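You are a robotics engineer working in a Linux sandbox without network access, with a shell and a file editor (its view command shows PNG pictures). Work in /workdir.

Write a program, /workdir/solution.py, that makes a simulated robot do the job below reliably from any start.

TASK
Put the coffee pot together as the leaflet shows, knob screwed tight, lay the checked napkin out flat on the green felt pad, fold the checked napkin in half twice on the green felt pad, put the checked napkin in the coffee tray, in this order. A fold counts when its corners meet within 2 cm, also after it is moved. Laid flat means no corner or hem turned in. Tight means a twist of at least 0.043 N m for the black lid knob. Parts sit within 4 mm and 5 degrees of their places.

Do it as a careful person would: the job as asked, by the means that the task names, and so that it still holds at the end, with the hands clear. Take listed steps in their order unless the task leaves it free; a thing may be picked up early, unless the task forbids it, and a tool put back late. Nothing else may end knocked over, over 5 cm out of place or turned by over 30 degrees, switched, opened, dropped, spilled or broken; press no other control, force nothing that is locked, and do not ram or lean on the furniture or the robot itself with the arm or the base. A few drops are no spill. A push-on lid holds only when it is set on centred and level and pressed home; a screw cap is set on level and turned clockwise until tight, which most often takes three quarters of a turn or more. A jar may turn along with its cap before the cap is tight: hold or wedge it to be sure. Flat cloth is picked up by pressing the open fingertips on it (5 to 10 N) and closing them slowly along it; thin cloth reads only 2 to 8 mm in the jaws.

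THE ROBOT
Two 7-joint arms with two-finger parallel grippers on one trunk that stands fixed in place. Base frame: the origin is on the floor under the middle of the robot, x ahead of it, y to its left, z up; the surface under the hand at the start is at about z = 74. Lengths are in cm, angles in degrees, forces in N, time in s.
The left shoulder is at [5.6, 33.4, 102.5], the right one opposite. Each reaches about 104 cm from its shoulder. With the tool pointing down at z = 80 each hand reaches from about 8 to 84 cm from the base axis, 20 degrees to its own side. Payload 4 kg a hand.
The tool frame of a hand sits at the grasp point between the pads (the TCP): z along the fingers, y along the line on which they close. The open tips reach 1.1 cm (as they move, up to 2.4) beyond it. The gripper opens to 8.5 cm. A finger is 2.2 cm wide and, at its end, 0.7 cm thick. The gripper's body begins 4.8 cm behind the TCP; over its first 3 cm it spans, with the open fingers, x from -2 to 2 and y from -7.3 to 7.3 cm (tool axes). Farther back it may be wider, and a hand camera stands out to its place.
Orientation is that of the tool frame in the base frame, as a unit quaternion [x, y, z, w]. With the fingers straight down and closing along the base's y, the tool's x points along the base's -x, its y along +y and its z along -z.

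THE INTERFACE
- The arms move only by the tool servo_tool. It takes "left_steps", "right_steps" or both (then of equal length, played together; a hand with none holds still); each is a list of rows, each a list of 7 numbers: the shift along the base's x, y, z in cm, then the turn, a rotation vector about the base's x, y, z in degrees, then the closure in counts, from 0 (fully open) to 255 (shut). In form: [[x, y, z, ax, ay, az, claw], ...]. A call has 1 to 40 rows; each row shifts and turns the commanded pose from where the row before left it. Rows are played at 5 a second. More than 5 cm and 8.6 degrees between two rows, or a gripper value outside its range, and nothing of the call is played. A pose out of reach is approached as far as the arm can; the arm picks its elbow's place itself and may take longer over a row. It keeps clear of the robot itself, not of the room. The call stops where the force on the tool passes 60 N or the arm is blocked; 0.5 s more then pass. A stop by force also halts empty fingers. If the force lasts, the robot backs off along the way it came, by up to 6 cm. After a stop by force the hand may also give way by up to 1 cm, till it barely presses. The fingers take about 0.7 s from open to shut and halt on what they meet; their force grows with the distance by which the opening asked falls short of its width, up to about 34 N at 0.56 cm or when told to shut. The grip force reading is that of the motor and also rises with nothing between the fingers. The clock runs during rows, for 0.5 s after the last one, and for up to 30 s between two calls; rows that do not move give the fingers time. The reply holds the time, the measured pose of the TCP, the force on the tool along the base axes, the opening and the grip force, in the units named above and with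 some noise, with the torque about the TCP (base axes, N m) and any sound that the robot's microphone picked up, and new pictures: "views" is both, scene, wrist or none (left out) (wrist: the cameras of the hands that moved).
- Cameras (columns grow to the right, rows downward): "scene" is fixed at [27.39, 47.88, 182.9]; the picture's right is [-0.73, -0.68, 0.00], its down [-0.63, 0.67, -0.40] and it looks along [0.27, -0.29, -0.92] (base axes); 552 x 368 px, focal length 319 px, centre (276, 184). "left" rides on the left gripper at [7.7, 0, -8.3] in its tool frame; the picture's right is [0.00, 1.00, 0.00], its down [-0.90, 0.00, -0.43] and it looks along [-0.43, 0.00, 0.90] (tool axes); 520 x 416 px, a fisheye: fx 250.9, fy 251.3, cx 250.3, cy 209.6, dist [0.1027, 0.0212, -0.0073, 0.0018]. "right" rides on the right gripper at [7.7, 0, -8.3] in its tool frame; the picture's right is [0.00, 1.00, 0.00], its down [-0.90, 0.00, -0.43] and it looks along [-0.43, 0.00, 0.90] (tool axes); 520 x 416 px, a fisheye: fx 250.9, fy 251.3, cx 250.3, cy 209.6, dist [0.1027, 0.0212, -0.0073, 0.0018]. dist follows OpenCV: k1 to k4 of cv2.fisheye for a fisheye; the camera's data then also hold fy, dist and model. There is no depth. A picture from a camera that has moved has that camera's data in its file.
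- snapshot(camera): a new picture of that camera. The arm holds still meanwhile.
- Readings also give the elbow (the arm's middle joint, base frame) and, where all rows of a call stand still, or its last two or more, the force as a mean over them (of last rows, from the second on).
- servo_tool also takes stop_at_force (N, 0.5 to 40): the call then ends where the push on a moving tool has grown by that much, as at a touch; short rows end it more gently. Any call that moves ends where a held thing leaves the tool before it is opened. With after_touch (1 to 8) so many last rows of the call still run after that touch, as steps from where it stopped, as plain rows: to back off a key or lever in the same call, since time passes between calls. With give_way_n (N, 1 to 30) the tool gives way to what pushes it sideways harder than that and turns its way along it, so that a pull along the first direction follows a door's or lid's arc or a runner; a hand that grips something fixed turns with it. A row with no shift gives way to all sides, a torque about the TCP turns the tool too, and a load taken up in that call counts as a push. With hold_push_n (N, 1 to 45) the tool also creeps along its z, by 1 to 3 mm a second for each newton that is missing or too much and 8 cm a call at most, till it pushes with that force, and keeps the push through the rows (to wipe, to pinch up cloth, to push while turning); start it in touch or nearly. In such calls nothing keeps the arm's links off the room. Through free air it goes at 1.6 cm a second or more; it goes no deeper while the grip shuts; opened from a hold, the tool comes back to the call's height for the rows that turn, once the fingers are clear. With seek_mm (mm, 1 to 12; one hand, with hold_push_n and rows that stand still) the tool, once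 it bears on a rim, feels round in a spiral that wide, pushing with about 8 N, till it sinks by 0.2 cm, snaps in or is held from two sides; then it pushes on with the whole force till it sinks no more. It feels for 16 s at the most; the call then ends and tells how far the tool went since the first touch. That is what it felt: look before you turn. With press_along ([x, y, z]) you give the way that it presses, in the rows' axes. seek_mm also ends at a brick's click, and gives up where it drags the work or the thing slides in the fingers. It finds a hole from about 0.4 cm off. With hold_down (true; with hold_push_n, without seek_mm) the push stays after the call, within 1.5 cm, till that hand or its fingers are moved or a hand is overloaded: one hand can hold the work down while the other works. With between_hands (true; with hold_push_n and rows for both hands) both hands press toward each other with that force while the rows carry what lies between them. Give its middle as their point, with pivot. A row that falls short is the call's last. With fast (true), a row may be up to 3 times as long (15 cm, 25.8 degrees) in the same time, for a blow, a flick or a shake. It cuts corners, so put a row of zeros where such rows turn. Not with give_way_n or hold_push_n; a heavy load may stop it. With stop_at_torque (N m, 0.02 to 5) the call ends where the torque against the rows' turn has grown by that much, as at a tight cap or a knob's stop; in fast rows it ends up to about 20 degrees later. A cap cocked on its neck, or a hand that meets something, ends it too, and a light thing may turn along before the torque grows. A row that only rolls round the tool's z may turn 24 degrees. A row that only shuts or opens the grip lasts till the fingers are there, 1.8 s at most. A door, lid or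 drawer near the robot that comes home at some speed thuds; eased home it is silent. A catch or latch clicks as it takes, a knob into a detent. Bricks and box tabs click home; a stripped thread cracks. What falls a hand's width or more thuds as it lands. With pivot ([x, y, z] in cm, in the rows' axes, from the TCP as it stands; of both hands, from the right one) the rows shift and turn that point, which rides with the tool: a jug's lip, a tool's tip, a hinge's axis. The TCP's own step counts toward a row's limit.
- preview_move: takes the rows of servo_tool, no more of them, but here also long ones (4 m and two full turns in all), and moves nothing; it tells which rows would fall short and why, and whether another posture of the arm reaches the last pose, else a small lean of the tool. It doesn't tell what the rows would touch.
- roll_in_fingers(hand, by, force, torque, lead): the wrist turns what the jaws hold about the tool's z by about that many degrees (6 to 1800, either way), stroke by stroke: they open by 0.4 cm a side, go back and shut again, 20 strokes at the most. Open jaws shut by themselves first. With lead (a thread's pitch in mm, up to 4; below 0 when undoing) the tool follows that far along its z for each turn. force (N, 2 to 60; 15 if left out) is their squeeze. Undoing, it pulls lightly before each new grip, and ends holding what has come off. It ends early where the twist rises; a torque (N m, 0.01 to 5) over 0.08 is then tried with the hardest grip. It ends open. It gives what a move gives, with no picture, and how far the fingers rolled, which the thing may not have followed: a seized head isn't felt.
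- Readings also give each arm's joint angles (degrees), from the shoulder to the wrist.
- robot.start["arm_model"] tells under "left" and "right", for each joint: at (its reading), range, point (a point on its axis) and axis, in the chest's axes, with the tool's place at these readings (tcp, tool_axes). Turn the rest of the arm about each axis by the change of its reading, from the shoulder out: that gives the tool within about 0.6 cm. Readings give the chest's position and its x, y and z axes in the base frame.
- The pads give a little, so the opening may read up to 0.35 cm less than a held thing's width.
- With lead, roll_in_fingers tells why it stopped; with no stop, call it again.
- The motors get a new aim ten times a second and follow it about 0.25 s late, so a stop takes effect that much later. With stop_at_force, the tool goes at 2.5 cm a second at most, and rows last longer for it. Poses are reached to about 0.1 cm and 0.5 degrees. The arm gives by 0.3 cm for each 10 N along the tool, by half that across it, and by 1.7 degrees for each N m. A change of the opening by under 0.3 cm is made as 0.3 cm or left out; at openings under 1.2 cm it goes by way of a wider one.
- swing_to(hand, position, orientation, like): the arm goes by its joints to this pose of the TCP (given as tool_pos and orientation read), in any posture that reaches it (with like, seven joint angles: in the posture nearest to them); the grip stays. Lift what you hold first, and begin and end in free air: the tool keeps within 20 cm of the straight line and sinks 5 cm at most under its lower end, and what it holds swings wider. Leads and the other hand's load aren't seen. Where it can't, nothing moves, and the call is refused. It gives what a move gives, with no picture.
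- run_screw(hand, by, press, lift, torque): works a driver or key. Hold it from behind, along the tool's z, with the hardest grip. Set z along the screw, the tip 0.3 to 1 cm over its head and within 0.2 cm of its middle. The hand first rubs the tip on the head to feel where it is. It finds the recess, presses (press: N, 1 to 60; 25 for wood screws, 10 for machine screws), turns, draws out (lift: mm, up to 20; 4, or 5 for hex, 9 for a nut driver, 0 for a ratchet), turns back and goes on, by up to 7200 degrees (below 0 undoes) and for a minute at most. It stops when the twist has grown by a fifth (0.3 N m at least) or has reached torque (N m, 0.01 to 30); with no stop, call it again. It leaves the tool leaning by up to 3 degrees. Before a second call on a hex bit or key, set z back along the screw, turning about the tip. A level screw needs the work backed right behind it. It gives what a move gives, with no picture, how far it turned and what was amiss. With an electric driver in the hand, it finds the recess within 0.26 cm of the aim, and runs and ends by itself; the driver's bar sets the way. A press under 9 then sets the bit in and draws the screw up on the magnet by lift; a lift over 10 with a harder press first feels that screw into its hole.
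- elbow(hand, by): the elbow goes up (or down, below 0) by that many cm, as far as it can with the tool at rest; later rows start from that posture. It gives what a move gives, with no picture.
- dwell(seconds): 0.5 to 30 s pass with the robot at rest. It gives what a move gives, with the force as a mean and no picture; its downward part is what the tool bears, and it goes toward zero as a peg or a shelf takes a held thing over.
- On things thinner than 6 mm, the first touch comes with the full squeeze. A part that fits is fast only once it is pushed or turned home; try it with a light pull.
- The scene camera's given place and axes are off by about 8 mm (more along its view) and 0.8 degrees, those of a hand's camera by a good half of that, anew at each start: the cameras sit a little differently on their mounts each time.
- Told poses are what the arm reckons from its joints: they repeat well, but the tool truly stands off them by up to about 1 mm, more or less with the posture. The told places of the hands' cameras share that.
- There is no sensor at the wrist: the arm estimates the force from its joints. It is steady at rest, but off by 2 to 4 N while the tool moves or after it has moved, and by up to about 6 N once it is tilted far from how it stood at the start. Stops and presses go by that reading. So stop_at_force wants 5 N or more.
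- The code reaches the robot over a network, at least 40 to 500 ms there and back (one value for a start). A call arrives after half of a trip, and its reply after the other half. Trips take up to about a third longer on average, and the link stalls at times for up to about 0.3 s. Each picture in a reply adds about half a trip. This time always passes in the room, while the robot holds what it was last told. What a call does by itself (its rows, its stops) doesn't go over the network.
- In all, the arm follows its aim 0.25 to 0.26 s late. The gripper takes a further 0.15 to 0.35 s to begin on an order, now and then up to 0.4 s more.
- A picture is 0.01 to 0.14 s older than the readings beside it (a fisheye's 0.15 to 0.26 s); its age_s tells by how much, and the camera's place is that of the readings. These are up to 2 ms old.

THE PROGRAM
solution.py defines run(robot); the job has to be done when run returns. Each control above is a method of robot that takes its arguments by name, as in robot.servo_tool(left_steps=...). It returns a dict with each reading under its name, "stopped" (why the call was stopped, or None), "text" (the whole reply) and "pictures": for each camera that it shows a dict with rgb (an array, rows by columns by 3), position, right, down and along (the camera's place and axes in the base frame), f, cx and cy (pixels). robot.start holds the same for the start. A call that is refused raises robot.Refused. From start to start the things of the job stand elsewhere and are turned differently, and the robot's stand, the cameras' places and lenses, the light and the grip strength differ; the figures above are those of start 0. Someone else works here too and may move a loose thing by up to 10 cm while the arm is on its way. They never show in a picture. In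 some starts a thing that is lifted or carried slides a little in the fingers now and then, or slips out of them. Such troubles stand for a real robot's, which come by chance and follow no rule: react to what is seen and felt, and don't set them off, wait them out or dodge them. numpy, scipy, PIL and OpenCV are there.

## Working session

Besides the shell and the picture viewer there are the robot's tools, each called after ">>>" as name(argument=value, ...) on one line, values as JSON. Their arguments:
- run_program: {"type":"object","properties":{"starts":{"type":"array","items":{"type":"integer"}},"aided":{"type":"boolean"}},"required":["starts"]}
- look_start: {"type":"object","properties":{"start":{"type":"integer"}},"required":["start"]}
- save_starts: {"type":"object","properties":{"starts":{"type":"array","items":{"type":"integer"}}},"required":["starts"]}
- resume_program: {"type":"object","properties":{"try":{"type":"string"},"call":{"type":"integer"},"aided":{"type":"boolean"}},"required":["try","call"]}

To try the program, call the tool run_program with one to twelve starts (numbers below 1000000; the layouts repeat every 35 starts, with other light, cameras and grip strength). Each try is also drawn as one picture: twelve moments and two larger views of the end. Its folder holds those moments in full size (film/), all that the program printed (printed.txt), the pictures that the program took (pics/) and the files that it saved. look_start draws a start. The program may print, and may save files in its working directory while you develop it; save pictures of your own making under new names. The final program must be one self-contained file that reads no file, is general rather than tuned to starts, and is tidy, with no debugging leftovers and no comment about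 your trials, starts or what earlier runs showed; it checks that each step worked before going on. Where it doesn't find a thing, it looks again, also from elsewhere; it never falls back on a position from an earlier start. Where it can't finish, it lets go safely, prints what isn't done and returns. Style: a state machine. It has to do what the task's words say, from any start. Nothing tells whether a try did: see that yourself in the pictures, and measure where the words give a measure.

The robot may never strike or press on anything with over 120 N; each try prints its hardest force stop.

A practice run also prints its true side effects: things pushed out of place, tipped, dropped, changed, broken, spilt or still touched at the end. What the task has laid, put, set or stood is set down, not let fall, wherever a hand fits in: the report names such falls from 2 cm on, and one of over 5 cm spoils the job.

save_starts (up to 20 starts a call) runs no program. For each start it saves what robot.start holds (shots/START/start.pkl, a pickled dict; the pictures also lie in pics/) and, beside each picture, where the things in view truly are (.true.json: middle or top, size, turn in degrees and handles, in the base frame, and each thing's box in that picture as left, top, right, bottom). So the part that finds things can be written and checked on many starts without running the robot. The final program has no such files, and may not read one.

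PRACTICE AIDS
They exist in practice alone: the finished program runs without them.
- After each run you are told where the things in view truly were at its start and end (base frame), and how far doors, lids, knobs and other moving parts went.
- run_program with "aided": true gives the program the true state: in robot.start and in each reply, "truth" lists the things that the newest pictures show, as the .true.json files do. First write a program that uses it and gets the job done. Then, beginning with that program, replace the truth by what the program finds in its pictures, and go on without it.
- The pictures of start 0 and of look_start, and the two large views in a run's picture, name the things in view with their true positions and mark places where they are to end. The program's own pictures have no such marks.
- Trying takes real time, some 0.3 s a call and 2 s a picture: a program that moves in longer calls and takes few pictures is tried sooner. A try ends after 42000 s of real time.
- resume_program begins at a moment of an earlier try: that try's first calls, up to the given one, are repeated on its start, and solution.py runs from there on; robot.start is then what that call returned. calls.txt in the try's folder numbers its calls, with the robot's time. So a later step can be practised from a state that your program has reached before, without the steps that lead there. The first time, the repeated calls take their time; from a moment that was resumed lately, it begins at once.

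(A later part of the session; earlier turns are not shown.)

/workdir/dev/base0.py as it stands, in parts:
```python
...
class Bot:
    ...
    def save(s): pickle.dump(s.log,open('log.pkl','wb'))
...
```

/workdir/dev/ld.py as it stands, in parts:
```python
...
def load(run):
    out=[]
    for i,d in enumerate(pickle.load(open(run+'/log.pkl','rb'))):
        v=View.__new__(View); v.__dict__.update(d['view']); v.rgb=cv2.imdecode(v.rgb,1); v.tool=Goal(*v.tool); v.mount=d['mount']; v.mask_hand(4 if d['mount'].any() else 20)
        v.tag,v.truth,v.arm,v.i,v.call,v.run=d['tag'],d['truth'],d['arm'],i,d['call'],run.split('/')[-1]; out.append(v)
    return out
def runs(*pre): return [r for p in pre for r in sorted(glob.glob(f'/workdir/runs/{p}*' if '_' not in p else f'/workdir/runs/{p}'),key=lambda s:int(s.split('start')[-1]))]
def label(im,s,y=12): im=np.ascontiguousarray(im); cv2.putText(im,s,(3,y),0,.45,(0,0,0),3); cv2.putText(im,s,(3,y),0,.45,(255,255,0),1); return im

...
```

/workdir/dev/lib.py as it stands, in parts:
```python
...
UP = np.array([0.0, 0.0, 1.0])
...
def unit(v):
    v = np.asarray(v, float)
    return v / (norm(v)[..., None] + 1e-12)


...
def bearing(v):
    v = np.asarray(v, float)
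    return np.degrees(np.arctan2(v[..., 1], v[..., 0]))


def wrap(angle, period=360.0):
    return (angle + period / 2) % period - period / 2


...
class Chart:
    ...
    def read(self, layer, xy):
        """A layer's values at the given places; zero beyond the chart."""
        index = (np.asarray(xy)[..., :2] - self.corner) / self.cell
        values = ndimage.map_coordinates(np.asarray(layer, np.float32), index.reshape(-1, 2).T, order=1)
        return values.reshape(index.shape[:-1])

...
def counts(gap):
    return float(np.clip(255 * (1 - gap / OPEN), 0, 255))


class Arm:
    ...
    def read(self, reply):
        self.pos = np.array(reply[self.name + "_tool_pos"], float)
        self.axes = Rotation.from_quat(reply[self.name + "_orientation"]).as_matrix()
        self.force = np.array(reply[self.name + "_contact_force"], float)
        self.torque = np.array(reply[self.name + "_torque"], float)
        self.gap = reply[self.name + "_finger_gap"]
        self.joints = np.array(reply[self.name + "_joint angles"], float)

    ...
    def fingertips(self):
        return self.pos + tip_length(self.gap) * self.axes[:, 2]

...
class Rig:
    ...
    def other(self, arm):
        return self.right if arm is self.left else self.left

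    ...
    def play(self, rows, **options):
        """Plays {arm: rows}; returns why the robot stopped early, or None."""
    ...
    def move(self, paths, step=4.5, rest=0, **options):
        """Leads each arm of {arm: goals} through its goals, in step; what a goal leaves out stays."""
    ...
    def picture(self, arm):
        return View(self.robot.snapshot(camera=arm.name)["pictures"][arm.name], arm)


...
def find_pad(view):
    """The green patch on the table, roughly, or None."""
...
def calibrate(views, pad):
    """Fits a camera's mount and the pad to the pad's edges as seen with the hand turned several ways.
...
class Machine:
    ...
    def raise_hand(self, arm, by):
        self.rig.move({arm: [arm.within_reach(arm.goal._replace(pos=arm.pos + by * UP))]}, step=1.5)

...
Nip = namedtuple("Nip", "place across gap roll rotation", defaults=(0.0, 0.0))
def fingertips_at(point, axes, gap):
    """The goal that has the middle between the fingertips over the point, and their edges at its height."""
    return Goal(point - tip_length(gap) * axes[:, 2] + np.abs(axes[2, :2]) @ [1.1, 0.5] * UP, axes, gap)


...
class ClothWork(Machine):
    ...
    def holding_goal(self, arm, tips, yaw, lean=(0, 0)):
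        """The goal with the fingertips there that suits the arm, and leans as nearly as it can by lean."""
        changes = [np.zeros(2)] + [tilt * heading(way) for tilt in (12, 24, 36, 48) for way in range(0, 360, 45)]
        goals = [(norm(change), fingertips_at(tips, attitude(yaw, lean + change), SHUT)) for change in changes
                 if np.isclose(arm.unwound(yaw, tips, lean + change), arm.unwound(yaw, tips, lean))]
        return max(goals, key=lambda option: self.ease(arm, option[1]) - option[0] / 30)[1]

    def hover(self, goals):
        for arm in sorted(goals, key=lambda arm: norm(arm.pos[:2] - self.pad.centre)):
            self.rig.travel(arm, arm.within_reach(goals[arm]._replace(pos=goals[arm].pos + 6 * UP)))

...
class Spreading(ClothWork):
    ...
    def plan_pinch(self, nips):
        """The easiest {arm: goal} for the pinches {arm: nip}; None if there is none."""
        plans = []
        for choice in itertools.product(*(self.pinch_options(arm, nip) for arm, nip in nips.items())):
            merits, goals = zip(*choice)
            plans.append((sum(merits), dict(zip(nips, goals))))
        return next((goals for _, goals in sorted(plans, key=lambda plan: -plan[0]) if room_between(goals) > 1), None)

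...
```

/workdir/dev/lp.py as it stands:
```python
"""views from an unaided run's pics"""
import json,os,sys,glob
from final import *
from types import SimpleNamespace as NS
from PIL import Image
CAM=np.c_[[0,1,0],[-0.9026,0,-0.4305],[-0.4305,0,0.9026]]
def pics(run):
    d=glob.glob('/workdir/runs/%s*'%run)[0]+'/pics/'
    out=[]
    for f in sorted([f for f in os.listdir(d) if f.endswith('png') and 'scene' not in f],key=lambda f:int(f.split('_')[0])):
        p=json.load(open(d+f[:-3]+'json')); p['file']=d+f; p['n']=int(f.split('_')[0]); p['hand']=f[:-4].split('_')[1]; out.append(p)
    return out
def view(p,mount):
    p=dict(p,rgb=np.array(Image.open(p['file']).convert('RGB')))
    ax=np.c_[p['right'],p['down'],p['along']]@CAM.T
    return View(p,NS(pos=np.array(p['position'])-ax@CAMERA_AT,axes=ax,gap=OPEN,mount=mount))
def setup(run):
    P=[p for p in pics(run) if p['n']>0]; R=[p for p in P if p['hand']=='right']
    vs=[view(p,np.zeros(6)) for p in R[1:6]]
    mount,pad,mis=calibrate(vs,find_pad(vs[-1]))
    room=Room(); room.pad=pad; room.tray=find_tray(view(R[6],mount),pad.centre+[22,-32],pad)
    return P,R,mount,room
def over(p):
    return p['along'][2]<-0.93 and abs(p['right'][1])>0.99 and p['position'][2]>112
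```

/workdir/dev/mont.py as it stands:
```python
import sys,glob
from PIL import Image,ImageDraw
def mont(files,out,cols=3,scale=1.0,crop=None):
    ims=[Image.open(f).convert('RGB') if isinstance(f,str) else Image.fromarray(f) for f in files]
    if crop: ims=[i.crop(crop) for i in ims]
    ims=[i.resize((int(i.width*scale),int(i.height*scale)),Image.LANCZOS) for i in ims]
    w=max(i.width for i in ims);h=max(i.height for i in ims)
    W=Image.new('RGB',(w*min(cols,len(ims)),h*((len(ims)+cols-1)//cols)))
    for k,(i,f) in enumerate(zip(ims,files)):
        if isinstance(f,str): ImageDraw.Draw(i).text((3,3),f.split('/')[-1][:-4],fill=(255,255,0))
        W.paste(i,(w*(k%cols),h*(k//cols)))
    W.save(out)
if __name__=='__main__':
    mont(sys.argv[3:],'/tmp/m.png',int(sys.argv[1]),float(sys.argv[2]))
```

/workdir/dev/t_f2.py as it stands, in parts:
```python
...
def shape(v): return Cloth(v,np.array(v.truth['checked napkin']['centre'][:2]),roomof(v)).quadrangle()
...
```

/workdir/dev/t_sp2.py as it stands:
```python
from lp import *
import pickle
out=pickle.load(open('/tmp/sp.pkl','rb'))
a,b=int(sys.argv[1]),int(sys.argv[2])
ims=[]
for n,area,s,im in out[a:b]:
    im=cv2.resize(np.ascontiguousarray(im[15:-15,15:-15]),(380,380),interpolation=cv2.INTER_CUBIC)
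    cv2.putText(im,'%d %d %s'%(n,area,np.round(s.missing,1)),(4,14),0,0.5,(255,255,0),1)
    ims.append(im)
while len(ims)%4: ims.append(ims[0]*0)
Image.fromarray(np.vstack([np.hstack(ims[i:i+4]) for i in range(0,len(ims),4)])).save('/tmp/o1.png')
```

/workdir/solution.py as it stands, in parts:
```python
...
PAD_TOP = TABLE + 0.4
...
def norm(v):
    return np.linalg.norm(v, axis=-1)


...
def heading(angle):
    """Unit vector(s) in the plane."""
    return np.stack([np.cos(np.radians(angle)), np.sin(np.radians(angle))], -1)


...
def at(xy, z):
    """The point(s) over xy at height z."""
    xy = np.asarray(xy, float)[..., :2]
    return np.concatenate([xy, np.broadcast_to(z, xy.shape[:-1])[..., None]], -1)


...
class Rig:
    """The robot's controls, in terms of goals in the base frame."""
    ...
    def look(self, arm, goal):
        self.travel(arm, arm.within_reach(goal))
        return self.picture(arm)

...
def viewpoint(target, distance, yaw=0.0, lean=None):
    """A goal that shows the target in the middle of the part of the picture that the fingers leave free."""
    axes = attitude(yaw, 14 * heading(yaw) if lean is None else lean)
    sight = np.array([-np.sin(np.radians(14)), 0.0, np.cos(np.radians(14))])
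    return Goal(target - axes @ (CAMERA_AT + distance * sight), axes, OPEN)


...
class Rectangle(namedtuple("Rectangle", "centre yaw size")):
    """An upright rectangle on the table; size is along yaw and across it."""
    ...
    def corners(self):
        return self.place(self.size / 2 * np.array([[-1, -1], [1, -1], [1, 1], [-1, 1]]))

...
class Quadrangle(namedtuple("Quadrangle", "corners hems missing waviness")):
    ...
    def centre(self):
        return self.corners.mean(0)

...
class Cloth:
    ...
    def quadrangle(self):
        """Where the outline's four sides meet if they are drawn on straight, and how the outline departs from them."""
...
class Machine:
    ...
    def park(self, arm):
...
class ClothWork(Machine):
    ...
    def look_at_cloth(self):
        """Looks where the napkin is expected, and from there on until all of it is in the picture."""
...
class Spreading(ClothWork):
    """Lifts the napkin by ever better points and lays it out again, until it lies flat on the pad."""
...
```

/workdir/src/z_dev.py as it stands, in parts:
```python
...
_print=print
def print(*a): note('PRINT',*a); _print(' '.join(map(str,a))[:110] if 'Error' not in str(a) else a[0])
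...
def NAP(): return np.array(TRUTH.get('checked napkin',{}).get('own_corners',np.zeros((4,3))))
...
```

View /tmp/o1.png

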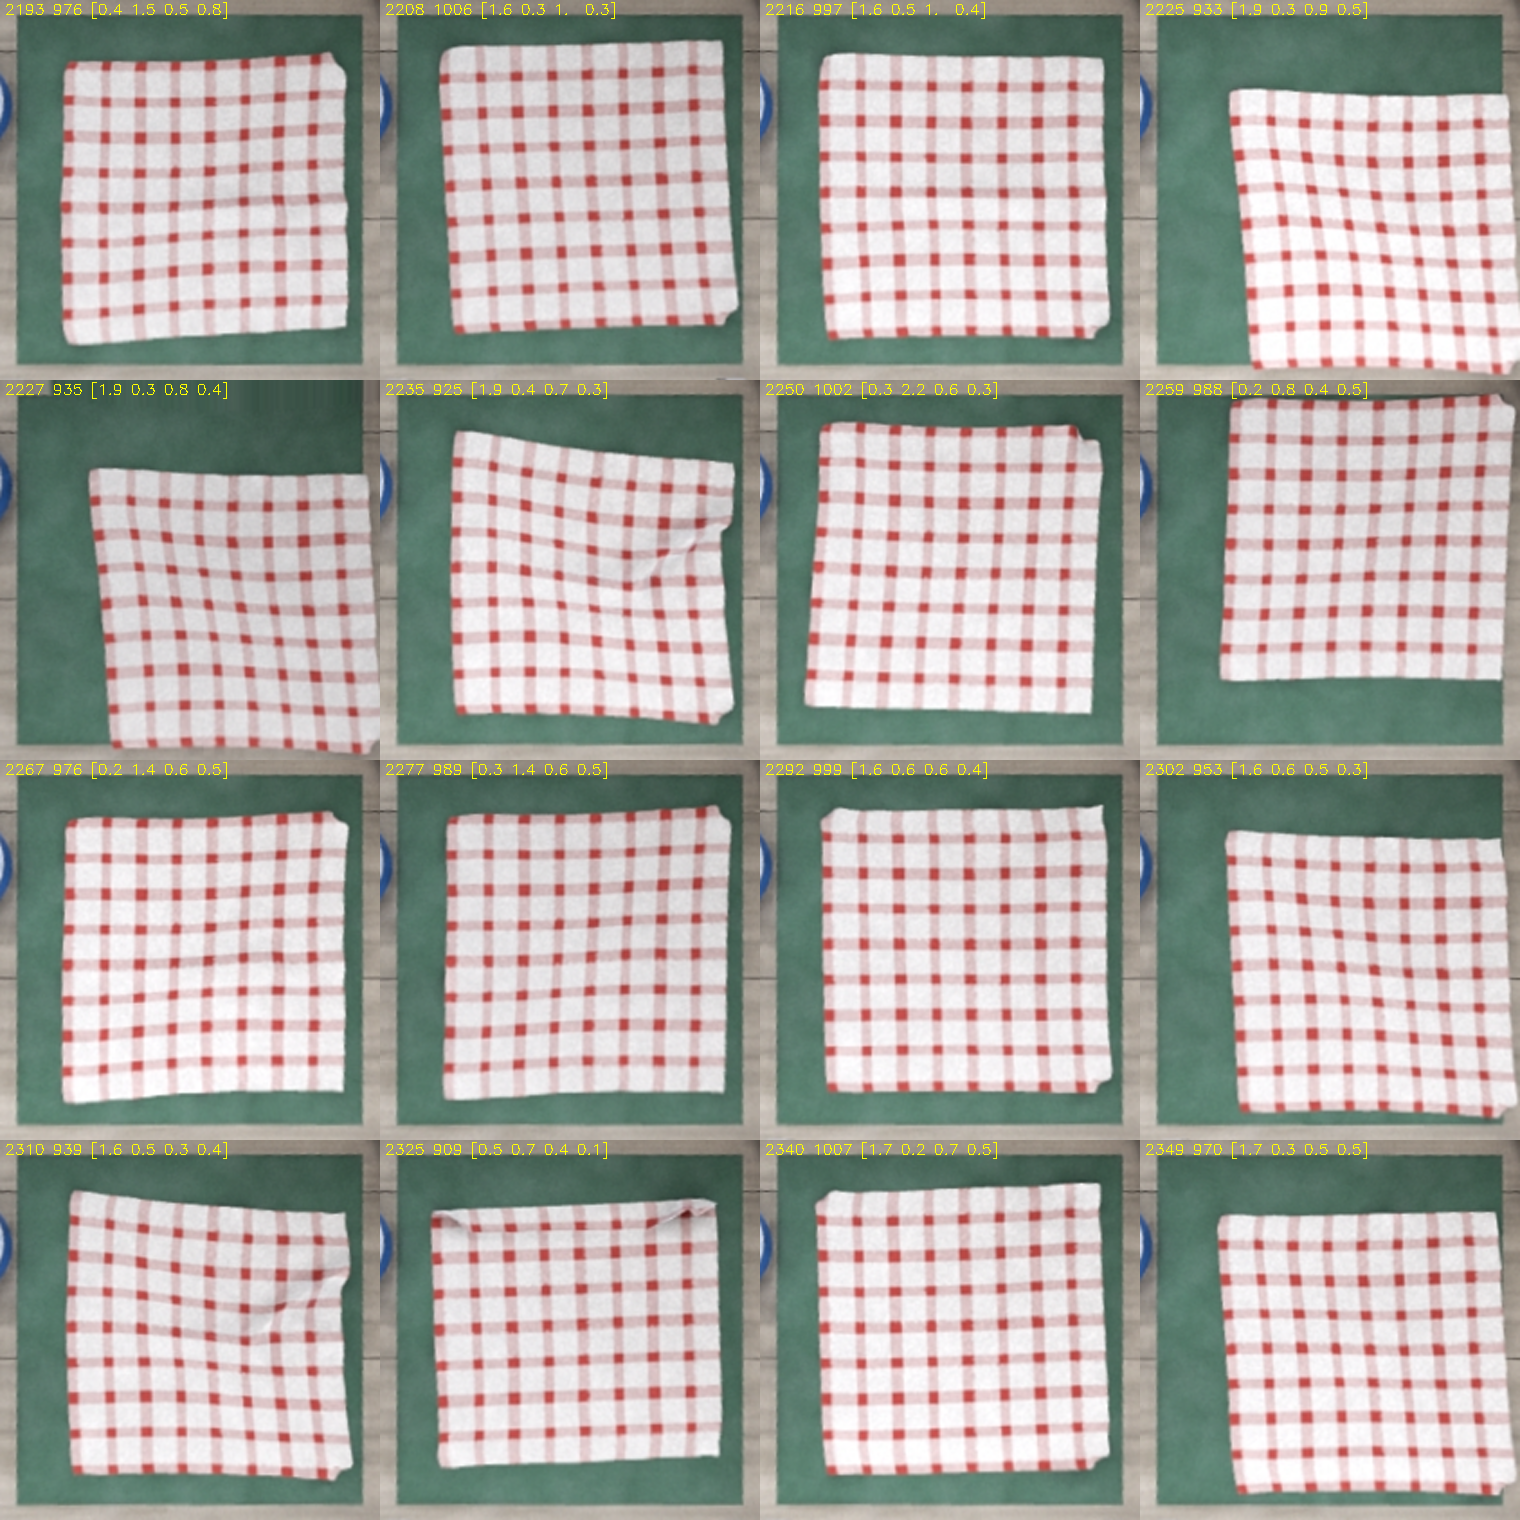

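```bash
cd /workdir/dev && ls -t x_*.py | head -8; f=$(grep -l "Rectangle(" x_*.py | xargs ls -t | head -1); echo $f; cat $f | cut -c1-260; python3 - <<'EOF'
from lp import *
P,R,mount,room=setup('109_start317')
L=[p for p in P if p['hand']=='left']
vs=[view(p,np.zeros(6)) for p in L[:5]]
ml,pad,mis=calibrate(vs,find_pad(vs[-1]))
print(repr(dict(pad=[np.round(a,3).tolist() for a in pad],tray=[np.round(a,3).tolist() for a in room.tray],mounts=[np.round(ml,3).tolist(),np.round(mount,3).tolist()])),mis)
snaps=[int(l.split()[0]) for l in open('../runs/109_start317/calls.txt') if 'snapshot' in l]
print(len(snaps),len(P)); d=dict(zip([p['n'] for p in P],snaps)); print({k:d[k] for k in (249,260,277,295,313,329,355,392,446,528,2208)})
EOF
python3 t_sp2.py 0 8
```

```text
x_cloth.py
x_full.py
x_tp.py
x_sv.py
x_asm.py
t_hz.py
import sys,re,glob,numpy as np
for d in sorted(sum([glob.glob('../runs/%s_start*'%r) for r in sys.argv[1:]],[]),key=lambda s:(s.split('_')[0],int(s.split('start')[1]))):
    out=[]
    for l in open(d+'/log.txt'):
        if "{'hold_push_n': 7}" in l and '|l' in l and '|r' in l and st in('square_up','slide_to_edge','draw_back'):
            m=re.findall(r'\|[lr] \[(.*?)\] F\[(.*?)\]',l)
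            out.append('/'.join('%+.2f(%.0f)'%(float(p.split(',')[2])-2.366-74.4,float(f.split(',')[2])) for p,f in m))
        if 'STATE' in l: st=l.split()[2]
    print(d[8:].replace('_start','/'),' '.join(out[:6]))
{'pad': [[62.929, 10.175], 0.014, [38.888, 38.4]], 'tray': [[82.34, -23.934], -66, [22.5, 21.0]], 'mounts': [[0.489, -0.202, 0.002, 0.021, 0.007, 0.16], [0.241, 0.003, -0.633, 0.154, -0.207, -0.289]]} 0.01460659318316286
264 264
{249: 209, 260: 219, 277: 234, 295: 251, 313: 267, 329: 282, 355: 306, 392: 340, 446: 391, 528: 469, 2208: 2118}
```

View /tmp/o1.png

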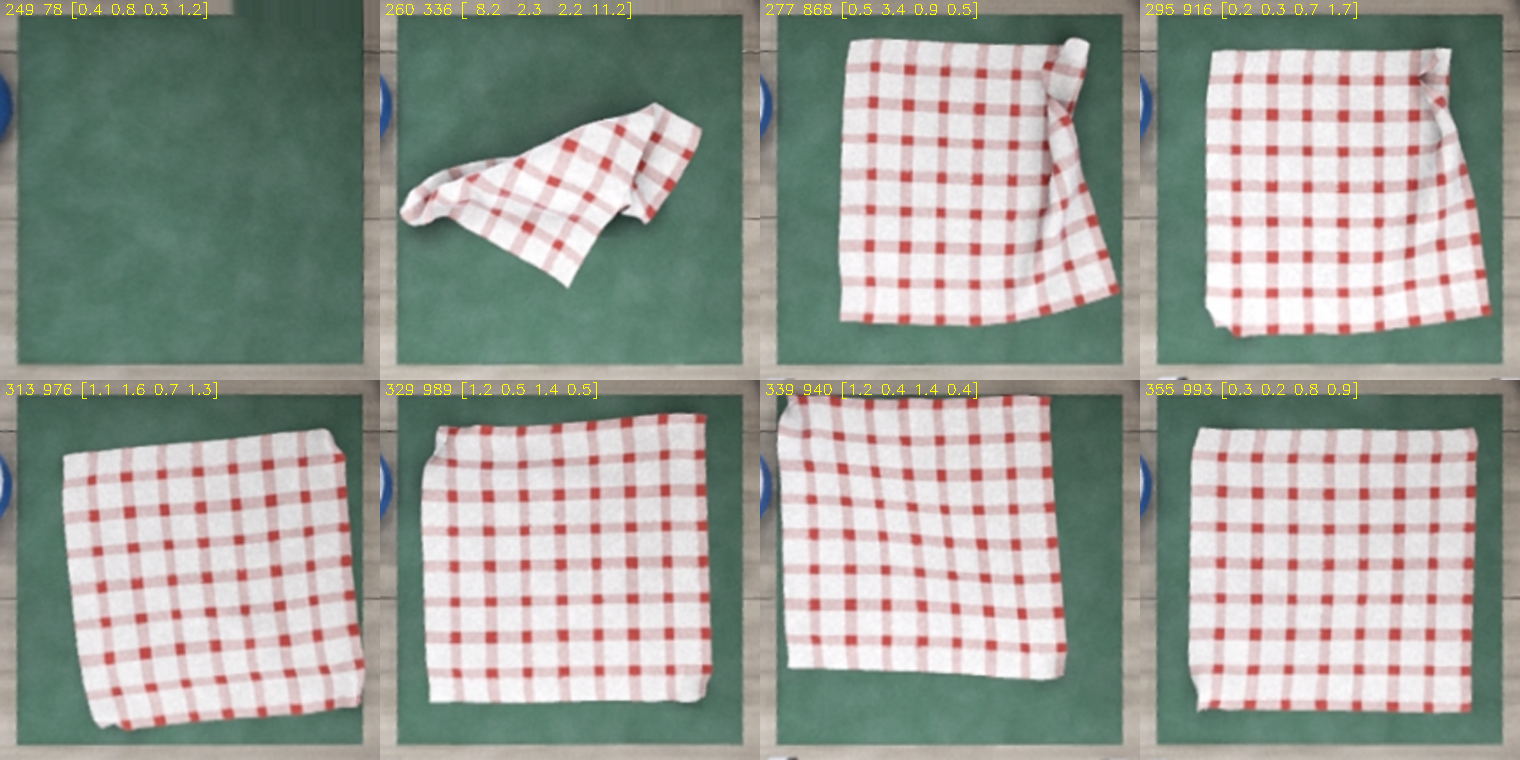

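```bash
cd /workdir/dev && cat > x_tk.py <<'EOF'

PICS=0
K={'pad': [[62.929, 10.175], 0.014, [38.888, 38.4]], 'tray': [[82.34, -23.934], -66, [22.5, 21.0]], 'mounts': [[0.489, -0.202, 0.002, 0.021, 0.007, 0.16], [0.241, 0.003, -0.633, 0.154, -0.207, -0.289]]}
def restore(robot):
    rig=Rig(robot); r=rig.room
    r.pad,r.tray=(Rectangle(np.array(K[k][0]),K[k][1],np.array(K[k][2])) for k in('pad','tray')); r.napkin=r.pad.centre
    for a,m in zip(rig.arms,K['mounts']): a.mount=np.array(m)
    c=np.array([72.0,35.4]); r.posts['pot']=[(c,5.5,86.),(c,4.6,94),(c,1.5,97)]+[(c+o*heading(6),1.5,86.) for o in(-8.7,-6.5,6.5,8.7)]
    return rig
def state(s,what,close=()):
    s.cloth=s.look_at_cloth(); s.shape=sh=s.cloth.quadrangle(); c=NAP()
    o=[int(np.argmin(norm(c[:,:2]-k))) for k in sh.corners]
    _print(what,'miss',sh.missing.round(1),'tip off',[round(float(norm(c[j,:2]-k)),1) for j,k in zip(o,sh.corners)],'z',(c[o,2]-PAD_TOP).round(1),'centre',sh.centre.round(1),TRUTH['checked napkin']['lies_open'])
    for k in close:
        arm=s.rig.right if k<2 else s.rig.left
        if arm is s.rig.left: s.park(s.rig.right)
        s.rig.tag='close'
        for lean in ((14,0),(50,0)):
            try: s.rig.look(arm,viewpoint(at(sh.corners[k],PAD_TOP),14 if lean[0]<20 else 17,0,lean))
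            except Trouble as e: _print(e)
        s.rig.tag=None
def _run(robot):
    s=Spreading(restore(robot))
    state(s,'start',(0,2))
EOF
./mk.sh x_tk.py 2>&1 | tail -1; cat mk.sh; tail -3 ../solution.py
```

```text
2231 solution.py
#!/bin/bash
# usage: mk.sh [experiment files]  -> dev build of solution.py
cd /workdir; cat $(ls src/[a-y]_*.py) "$@" src/z_dev.py > solution.py; cat $(ls src/[a-y]_*.py) > dev/lib.py; python3 -m py_compile solution.py && wc -l solution.py
    if PICS>1 and what=='hang': rig.travel(rig.left, rig.left.within_reach(viewpoint(at(rig.room.tray.centre, TABLE+8), 48, -70, 60 * heading(-70))))
    both(rig,what,rig.arms if PICS>1 else [rig.right])
PICS=globals().get('PICS',1)
```

```bash
cd /workdir && sed -i 's/^def _run/def run/' dev/x_tk.py && dev/mk.sh dev/x_tk.py
```

```text
2255 solution.py
```

>>> resume_program(try="109_start317", call=282, aided=true)

```text
start 317: the program ran to its end; ended at 721 s after 5 calls; force stops 0; side effects: none; picture: runs/110_start317/film.png
truly, at the start (base frame, cm): blue enamel pot middle [73.8, 36.0, 80.0], turned 4.0 degrees; filter chamber middle [73.4, 59.9, 78.0], turned 114.0 degrees; coffee tamper middle [58.1, 40.0, 76.7], turned -81.0 degrees; water sieve middle [55.2, 61.4, 74.9], turned -57.0 degrees; enamel lid middle [46.5, 34.7, 75.5], turned 156.0 degrees; black lid knob middle [70.5, 48.4, 75.1], turned -158.0 degrees; checked napkin middle [56.4, -25.2, 75.9], its own corners [[50.4, -14.8, 74.1], [46.7, -23.6, 74.9], [62.7, -26.1, 75.9], [57.3, -21.1, 74.4]], 20% lying open; green felt pad top [63.0, 10.3, 74.4], turned -90.0 degrees; coffee tray top [82.4, -24.2, 74.5], turned -65.0 degrees
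truly, at the end (base frame, cm): blue enamel pot middle [72.0, 35.4, 80.0], turned 6.0 degrees; filter chamber middle [72.3, 35.4, 88.6], turned 115.0 degrees; coffee tamper middle [72.2, 35.4, 87.7], turned 155.0 degrees; water sieve middle [72.4, 35.4, 91.9], turned 66.0 degrees; enamel lid middle [72.4, 35.3, 93.5], turned -9.0 degrees; black lid knob middle [72.4, 35.3, 95.7], turned 77.0 degrees; checked napkin middle [64.0, 10.6, 74.5], its own corners [[79.6, -4.5, 75.8], [49.8, -4.1, 76.1], [48.5, 25.6, 74.8], [78.6, 23.5, 75.3]], 96% lying open; green felt pad top [63.0, 10.3, 74.4], turned -90.0 degrees; coffee tray top [82.4, -24.2, 74.5], turned -65.0 degrees
start miss [1.3 0.6 1.4 0.5] tip off [1.8, 1.1, 2.6, 0.2] z [1.7 1.4 0.9 0.4] centre [64.1 10.5] 0.96
no clear way for the right hand
no clear way for the left hand
no clear way for the left hand
```

```bash
cd /workdir; ls runs/110_start317/pics; python3 - <<'EOF'
import re
s=open('dev/x_tk.py').read()
s=s.replace("for lean in ((14,0),(50,0)):","for lean in ((14,0),(40,0)):").replace("14 if lean[0]<20 else 17","20")
s=s[:s.index('def run')]+'''
def stroke(s,k,force,hold_at,heights,start=7,aside=0,swing=0,step=1.2):
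    rig=s.rig; arm=rig.left if k>1 else rig.right; holder=rig.other(arm); corner=s.shape.corners[k]
    diag=unit(s.shape.centre-corner); inward=heading(bearing(diag)+swing); aim=corner+aside*heading(bearing(inward)+90)
    goal=s.holding_goal(arm,at(aim,PAD_TOP),wrap(bearing(inward)+90,180))
    press=s.holding_goal(holder,at(s.shape.centre+hold_at*diag,PAD_TOP+0.12-force*0.03),0,(0,-12*holder.side))
    stations=(start,1.5),(start,heights[0]),(min(3,start),heights[0]),(0,heights[1]),(-1.5,heights[1]),(-1.5,3)
    paths={arm:[goal._replace(pos=goal.pos+at(i*inward,h)) for i,h in stations],holder:[press._replace(pos=press.pos+(h+0.5)*(h>1)*UP) for _,h in stations]}
    s.hover({h:p[1] for h,p in paths.items()})
    out=[]
    for j in range(6):
        rig.move({h:p[j:j+1] for h,p in paths.items()},step=step,rest=2)
        out.append('%.2f%s/%.2f%s'%(arm.pos[2]-goal.pos[2],arm.force.round(0).astype(int),holder.fingertips[2]-PAD_TOP,holder.force.round(0).astype(int)))
    _print(' '.join(out[1:5]))
def run(robot):
    s=Spreading(restore(robot))
    state(s,'start',(0,2))
    stroke(s,0,25,14,(.35,.25)); state(s,'s0')
    stroke(s,2,25,14,(.35,.25)); state(s,'s2',(0,2))
'''
open('dev/x_tk.py','w').write(s)
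EOF
dev/mk.sh dev/x_tk.py
```

```text
330_right.json
330_right.png
332_right.json
332_right.png
334_right.json
334_right.png
2271 solution.py
```

>>> resume_program(try="109_start317", call=282, aided=true)

```text
start 317: the program ran to its end; ended at 812 s after 40 calls; force stops 0; side effects: none; picture: runs/111_start317/film.png
truly, at the start (base frame, cm): blue enamel pot middle [73.8, 36.0, 80.0], turned 4.0 degrees; filter chamber middle [73.4, 59.9, 78.0], turned 114.0 degrees; coffee tamper middle [58.1, 40.0, 76.7], turned -81.0 degrees; water sieve middle [55.2, 61.4, 74.9], turned -57.0 degrees; enamel lid middle [46.5, 34.7, 75.5], turned 156.0 degrees; black lid knob middle [70.5, 48.4, 75.1], turned -158.0 degrees; checked napkin middle [56.4, -25.2, 75.9], its own corners [[50.4, -14.8, 74.1], [46.7, -23.6, 74.9], [62.7, -26.1, 75.9], [57.3, -21.1, 74.4]], 20% lying open; green felt pad top [63.0, 10.3, 74.4], turned -90.0 degrees; coffee tray top [82.4, -24.2, 74.5], turned -65.0 degrees
truly, at the end (base frame, cm): blue enamel pot middle [72.0, 35.4, 80.0], turned 6.0 degrees; filter chamber middle [72.3, 35.4, 88.6], turned 115.0 degrees; enamel lid middle [72.4, 35.3, 93.5], turned -9.0 degrees; black lid knob middle [72.4, 35.3, 95.7], turned 77.0 degrees; checked napkin middle [58.6, 7.1, 75.8], its own corners [[69.8, 11.6, 74.5], [51.1, -1.3, 75.8], [62.7, 22.0, 74.5], [58.0, 4.9, 76.2]], 30% lying open; green felt pad top [63.0, 10.3, 74.4], turned -90.0 degrees; coffee tray top [82.4, -24.2, 74.5], turned -65.0 degrees; coffee tray middle [82.4, -24.2, 75.5], turned -65.0 degrees
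start miss [1.3 0.5 1.4 0.5] tip off [1.9, 1.0, 2.6, 0.3] z [1.7 1.4 0.9 0.4] centre [64.1 10.5] 0.96
no clear way for the left hand
no clear way for the left hand
0.35[2 2 0]/0.43[ 0  1 10] 0.37[ 1  0 -1]/0.40[-3  1 17] 0.28[ 0  1 -2]/0.40[-3  2 24] 0.14[ 1  0 -2]/0.39[-4  3 32]
s0 miss [0.7 0.5 1.4 0.5] tip off [1.0, 1.0, 2.6, 0.2] z [1.4 1.4 0.4 0.4] centre [64.  10.5] 0.96
0.33[-2  0  0]/0.19[-2 -2  9] 0.42[-2 -1 -1]/0.19[-3 -4 20] 0.20[-3 -2  0]/0.17[-4 -6 30] 0.34[-3 -2 -1]/0.16[-4 -6 38]
s2 miss [0.9 0.3 0.  0.9] tip off [1.2, 9.3, 5.1, 10.8] z [1.4 1.8 0.1 0.1] centre [58.6  6.8] 0.3
```

```bash
cd /workdir/dev; python3 - <<'EOF'
from ld import *
V=load('/workdir/runs/111_start317')+load('/workdir/runs/110_start317')[1:2]
ims=[]
for v in V:
    print(v.i,v.tag,v.arm)
    ims.append(label(cv2.resize(v.rgb[20:300,110:390],(500,500),interpolation=cv2.INTER_CUBIC),'%d %s'%(v.i,v.tag[:10])))
while len(ims)%3: ims.append(ims[0]*0)
from PIL import Image
Image.fromarray(np.vstack([np.hstack(ims[i:i+3]) for i in range(0,len(ims),3)])).save('/tmp/o1.png')
EOF
```

```text
0 look<view_napkin<look_at_cloth<state right
1 close right
2 close right
3 look<view_napkin<look_at_cloth<state right
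4 look<view_napkin<look_at_cloth<state right
5 close right
6 close right
7 close left
8 close left
1 close right
```

View /tmp/o1.png

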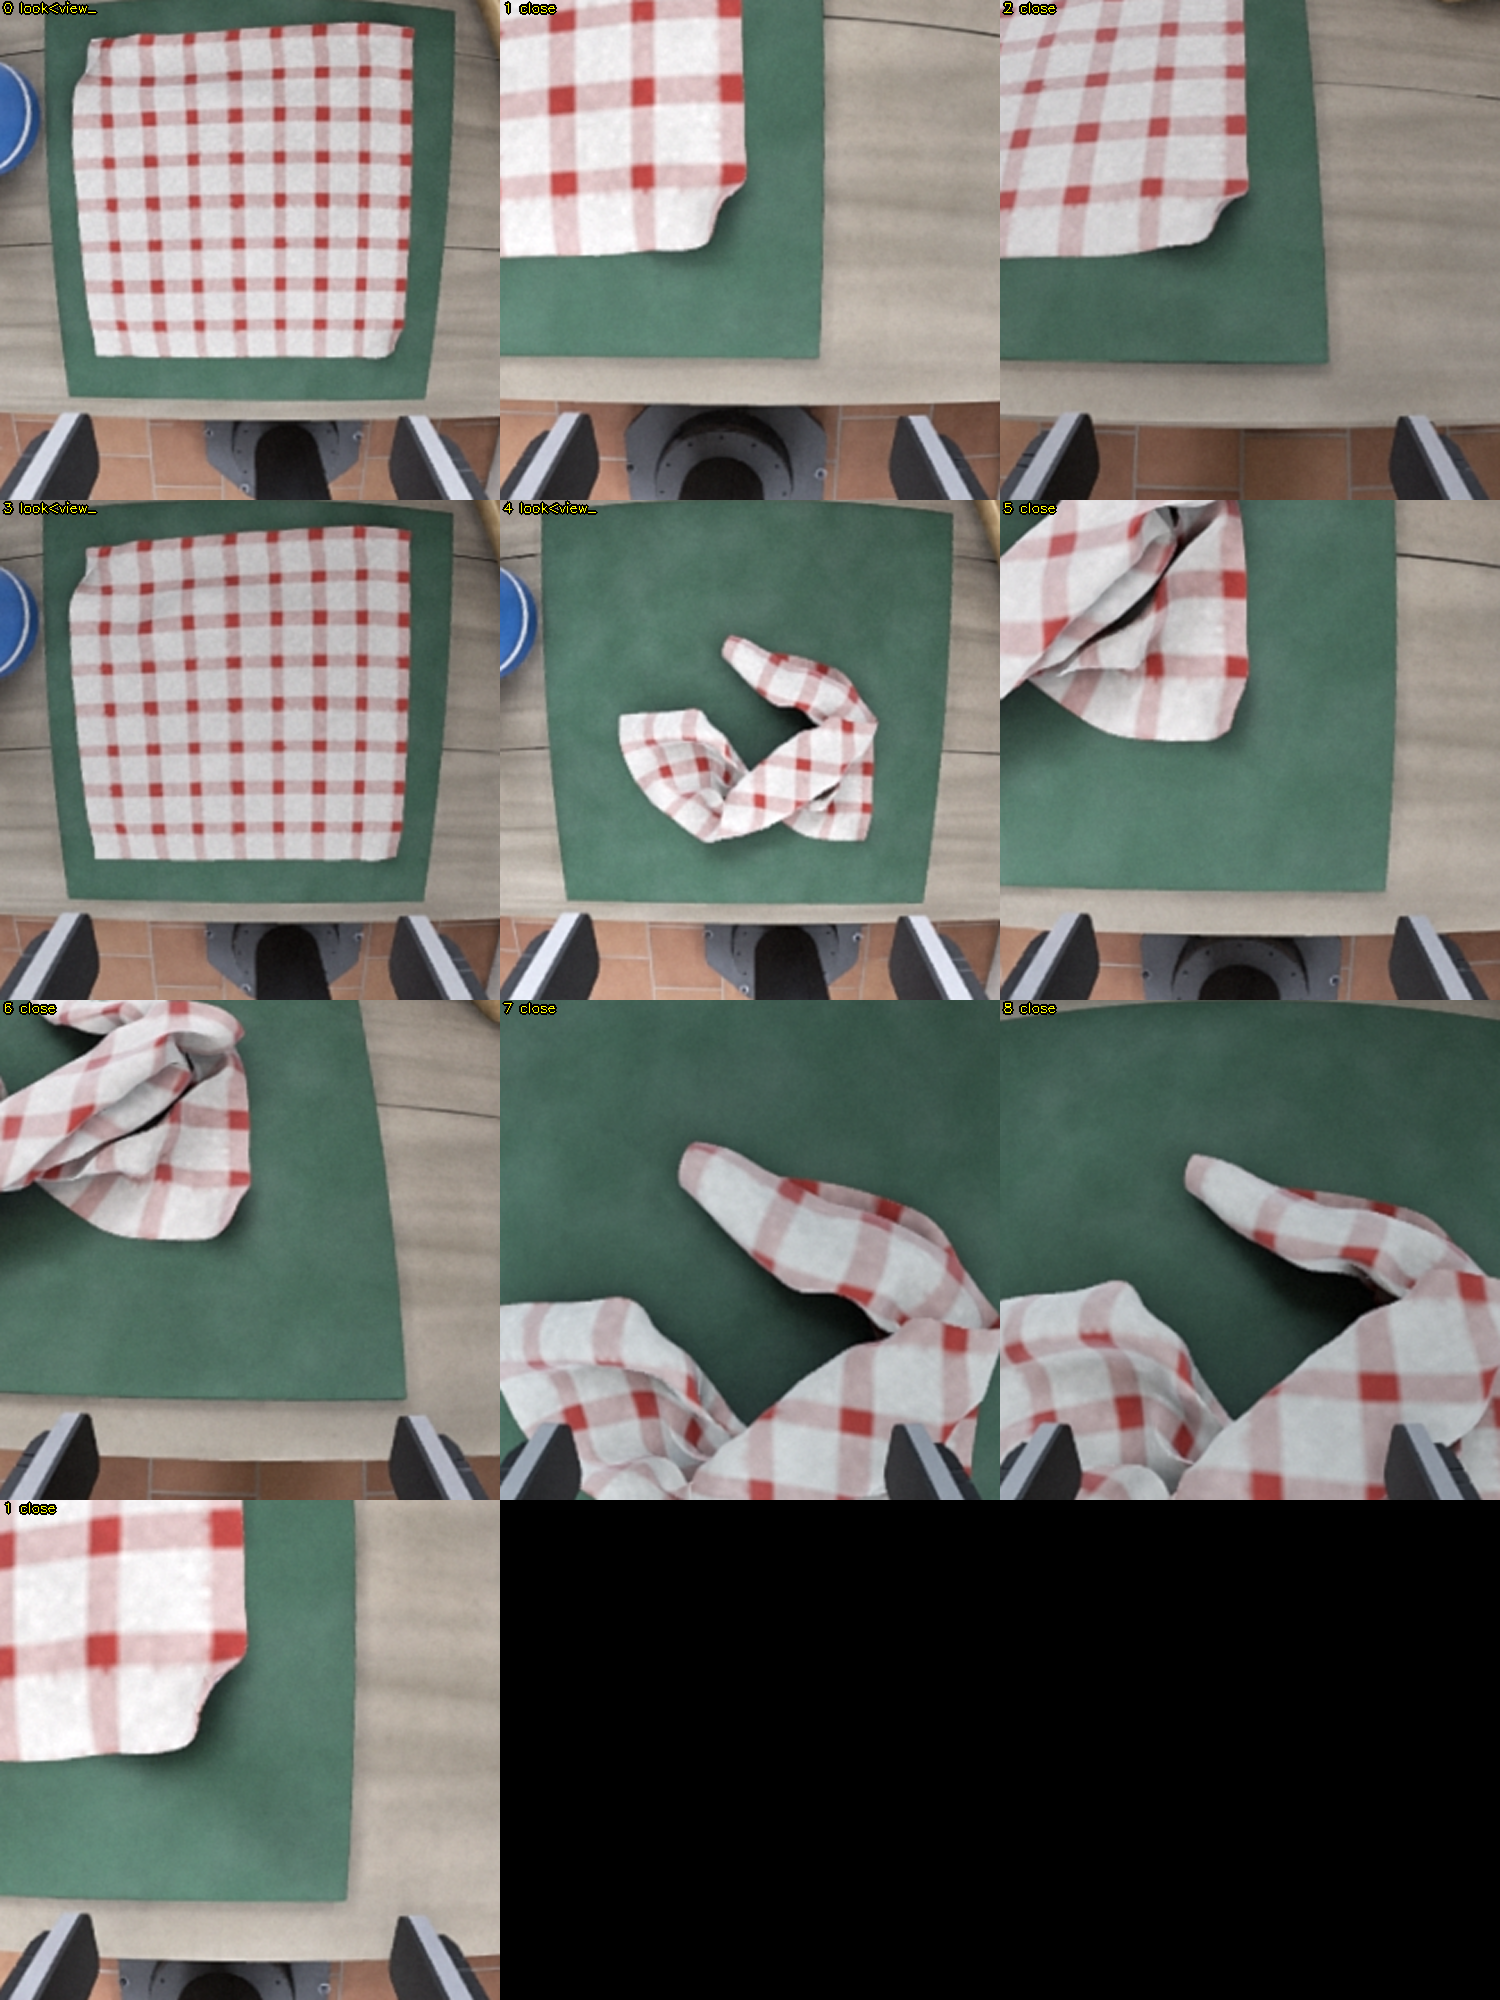

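```bash
cd /workdir && python3 - <<'EOF'
s=open('dev/x_tk.py').read()
s=s[:s.index('def run')]+'''
def splay(s,k,swing,g0=1.6,g1=5.0,along=2.9,inside=1.0,force=7):
    rig=s.rig; arm=rig.left if k>1 else rig.right; corner=s.shape.corners[k]
    if arm is rig.left: s.park(rig.right)
    way=bearing(s.shape.centre-corner)+swing
    place=corner+(along+(swing==0))*heading(way)-np.sign(swing)*inside*heading(way+90)
    goals=s.plan_pinch({arm:Nip(place,way,g1)})
    if not goals: _print('no plan'); return
    goal=fingertips_at(at(place,PAD_TOP+0.2),goals[arm].axes,g0)
    s.hover({arm:goal}); rig.move({arm:[goal._replace(pos=goal.pos+2*UP)]}); rig.move({arm:[goal]},step=0.5)
    out=-(g1-g0)/16*heading(way)
    rig.play({arm:[[0.0]*6+[counts(g0)]]*3+[[*map(float,out),0.,0.,0.,0.,counts(g)] for g in np.linspace(g0,g1,9)[1:]]+[[0.0]*6+[counts(g1)]]*2},hold_push_n=force)
    rig.tag='close'; rig.picture(arm); rig.tag=None
    s.raise_hand(arm,6)
def run(robot):
    s=Spreading(restore(robot))
    state(s,'start')
    for swing in (-45,45,0):
        splay(s,0,swing); splay(s,2,swing); state(s,'sw%d'%swing)
'''
open('dev/x_tk.py','w').write(s)
EOF
dev/mk.sh dev/x_tk.py; cat > dev/t_tk.py <<'EOF'
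from ld import *
from PIL import Image
ims=[]
for v in load(runs(sys.argv[1])[0]):
    im=v.rgb[20:300,110:390] if v.tag!='close' else v.rgb[150:410,120:380]
    ims.append(label(cv2.resize(im,(380,380),interpolation=cv2.INTER_CUBIC),'%d %s'%(v.i,v.tag[:10])))
while len(ims)%4: ims.append(ims[0]*0)
Image.fromarray(np.vstack([np.hstack(ims[i:i+4]) for i in range(0,len(ims),4)])).save('/tmp/o1.png')
EOF
```

```text
2285 solution.py
```

>>> resume_program(try="109_start317", call=282, aided=true)

```text
start 317: the program ran to its end; ended at 813 s after 44 calls; force stops 0; side effects: none; picture: runs/112_start317/film.png
truly, at the start (base frame, cm): blue enamel pot middle [73.8, 36.0, 80.0], turned 4.0 degrees; filter chamber middle [73.4, 59.9, 78.0], turned 114.0 degrees; coffee tamper middle [58.1, 40.0, 76.7], turned -81.0 degrees; water sieve middle [55.2, 61.4, 74.9], turned -57.0 degrees; enamel lid middle [46.5, 34.7, 75.5], turned 156.0 degrees; black lid knob middle [70.5, 48.4, 75.1], turned -158.0 degrees; checked napkin middle [56.4, -25.2, 75.9], its own corners [[50.4, -14.8, 74.1], [46.7, -23.6, 74.9], [62.7, -26.1, 75.9], [57.3, -21.1, 74.4]], 20% lying open; green felt pad top [63.0, 10.3, 74.4], turned -90.0 degrees; coffee tray top [82.4, -24.2, 74.5], turned -65.0 degrees
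truly, at the end (base frame, cm): blue enamel pot middle [72.0, 35.4, 80.0], turned 6.0 degrees; filter chamber middle [72.3, 35.4, 88.6], turned 115.0 degrees; water sieve middle [72.4, 35.4, 91.9], turned 66.0 degrees; enamel lid middle [72.4, 35.3, 93.5], turned -9.0 degrees; black lid knob middle [72.4, 35.3, 95.7], turned 77.0 degrees; checked napkin middle [63.8, 9.9, 74.5], its own corners [[79.2, -5.2, 75.8], [49.0, -5.5, 76.1], [48.0, 24.8, 74.8], [78.8, 23.3, 75.1]], 99% lying open; green felt pad top [63.0, 10.3, 74.4], turned -90.0 degrees; coffee tray top [82.4, -24.2, 74.5], turned -65.0 degrees
start miss [1.3 0.5 1.4 0.5] tip off [1.9, 1.0, 2.6, 0.3] z [1.7 1.4 0.9 0.4] centre [64.1 10.5] 0.96
sw-45 miss [1.4 0.5 1.2 0.6] tip off [2.1, 1.0, 2.5, 0.3] z [1.  1.4 0.6 0.4] centre [64.3 10.5] 0.97
no plan
sw45 miss [1.3 0.5 1.2 0.5] tip off [2.1, 1.1, 2.5, 0.3] z [1.  1.5 0.6 0.4] centre [64.2 10.2] 0.98
sw0 miss [0.3 0.5 0.8 0.5] tip off [0.9, 1.0, 2.2, 0.3] z [1.7 1.4 0.7 0.4] centre [63.9  9.8] 0.99
```

```bash
cd /workdir/dev && python3 t_tk.py 112
```

```text
(no output)
```

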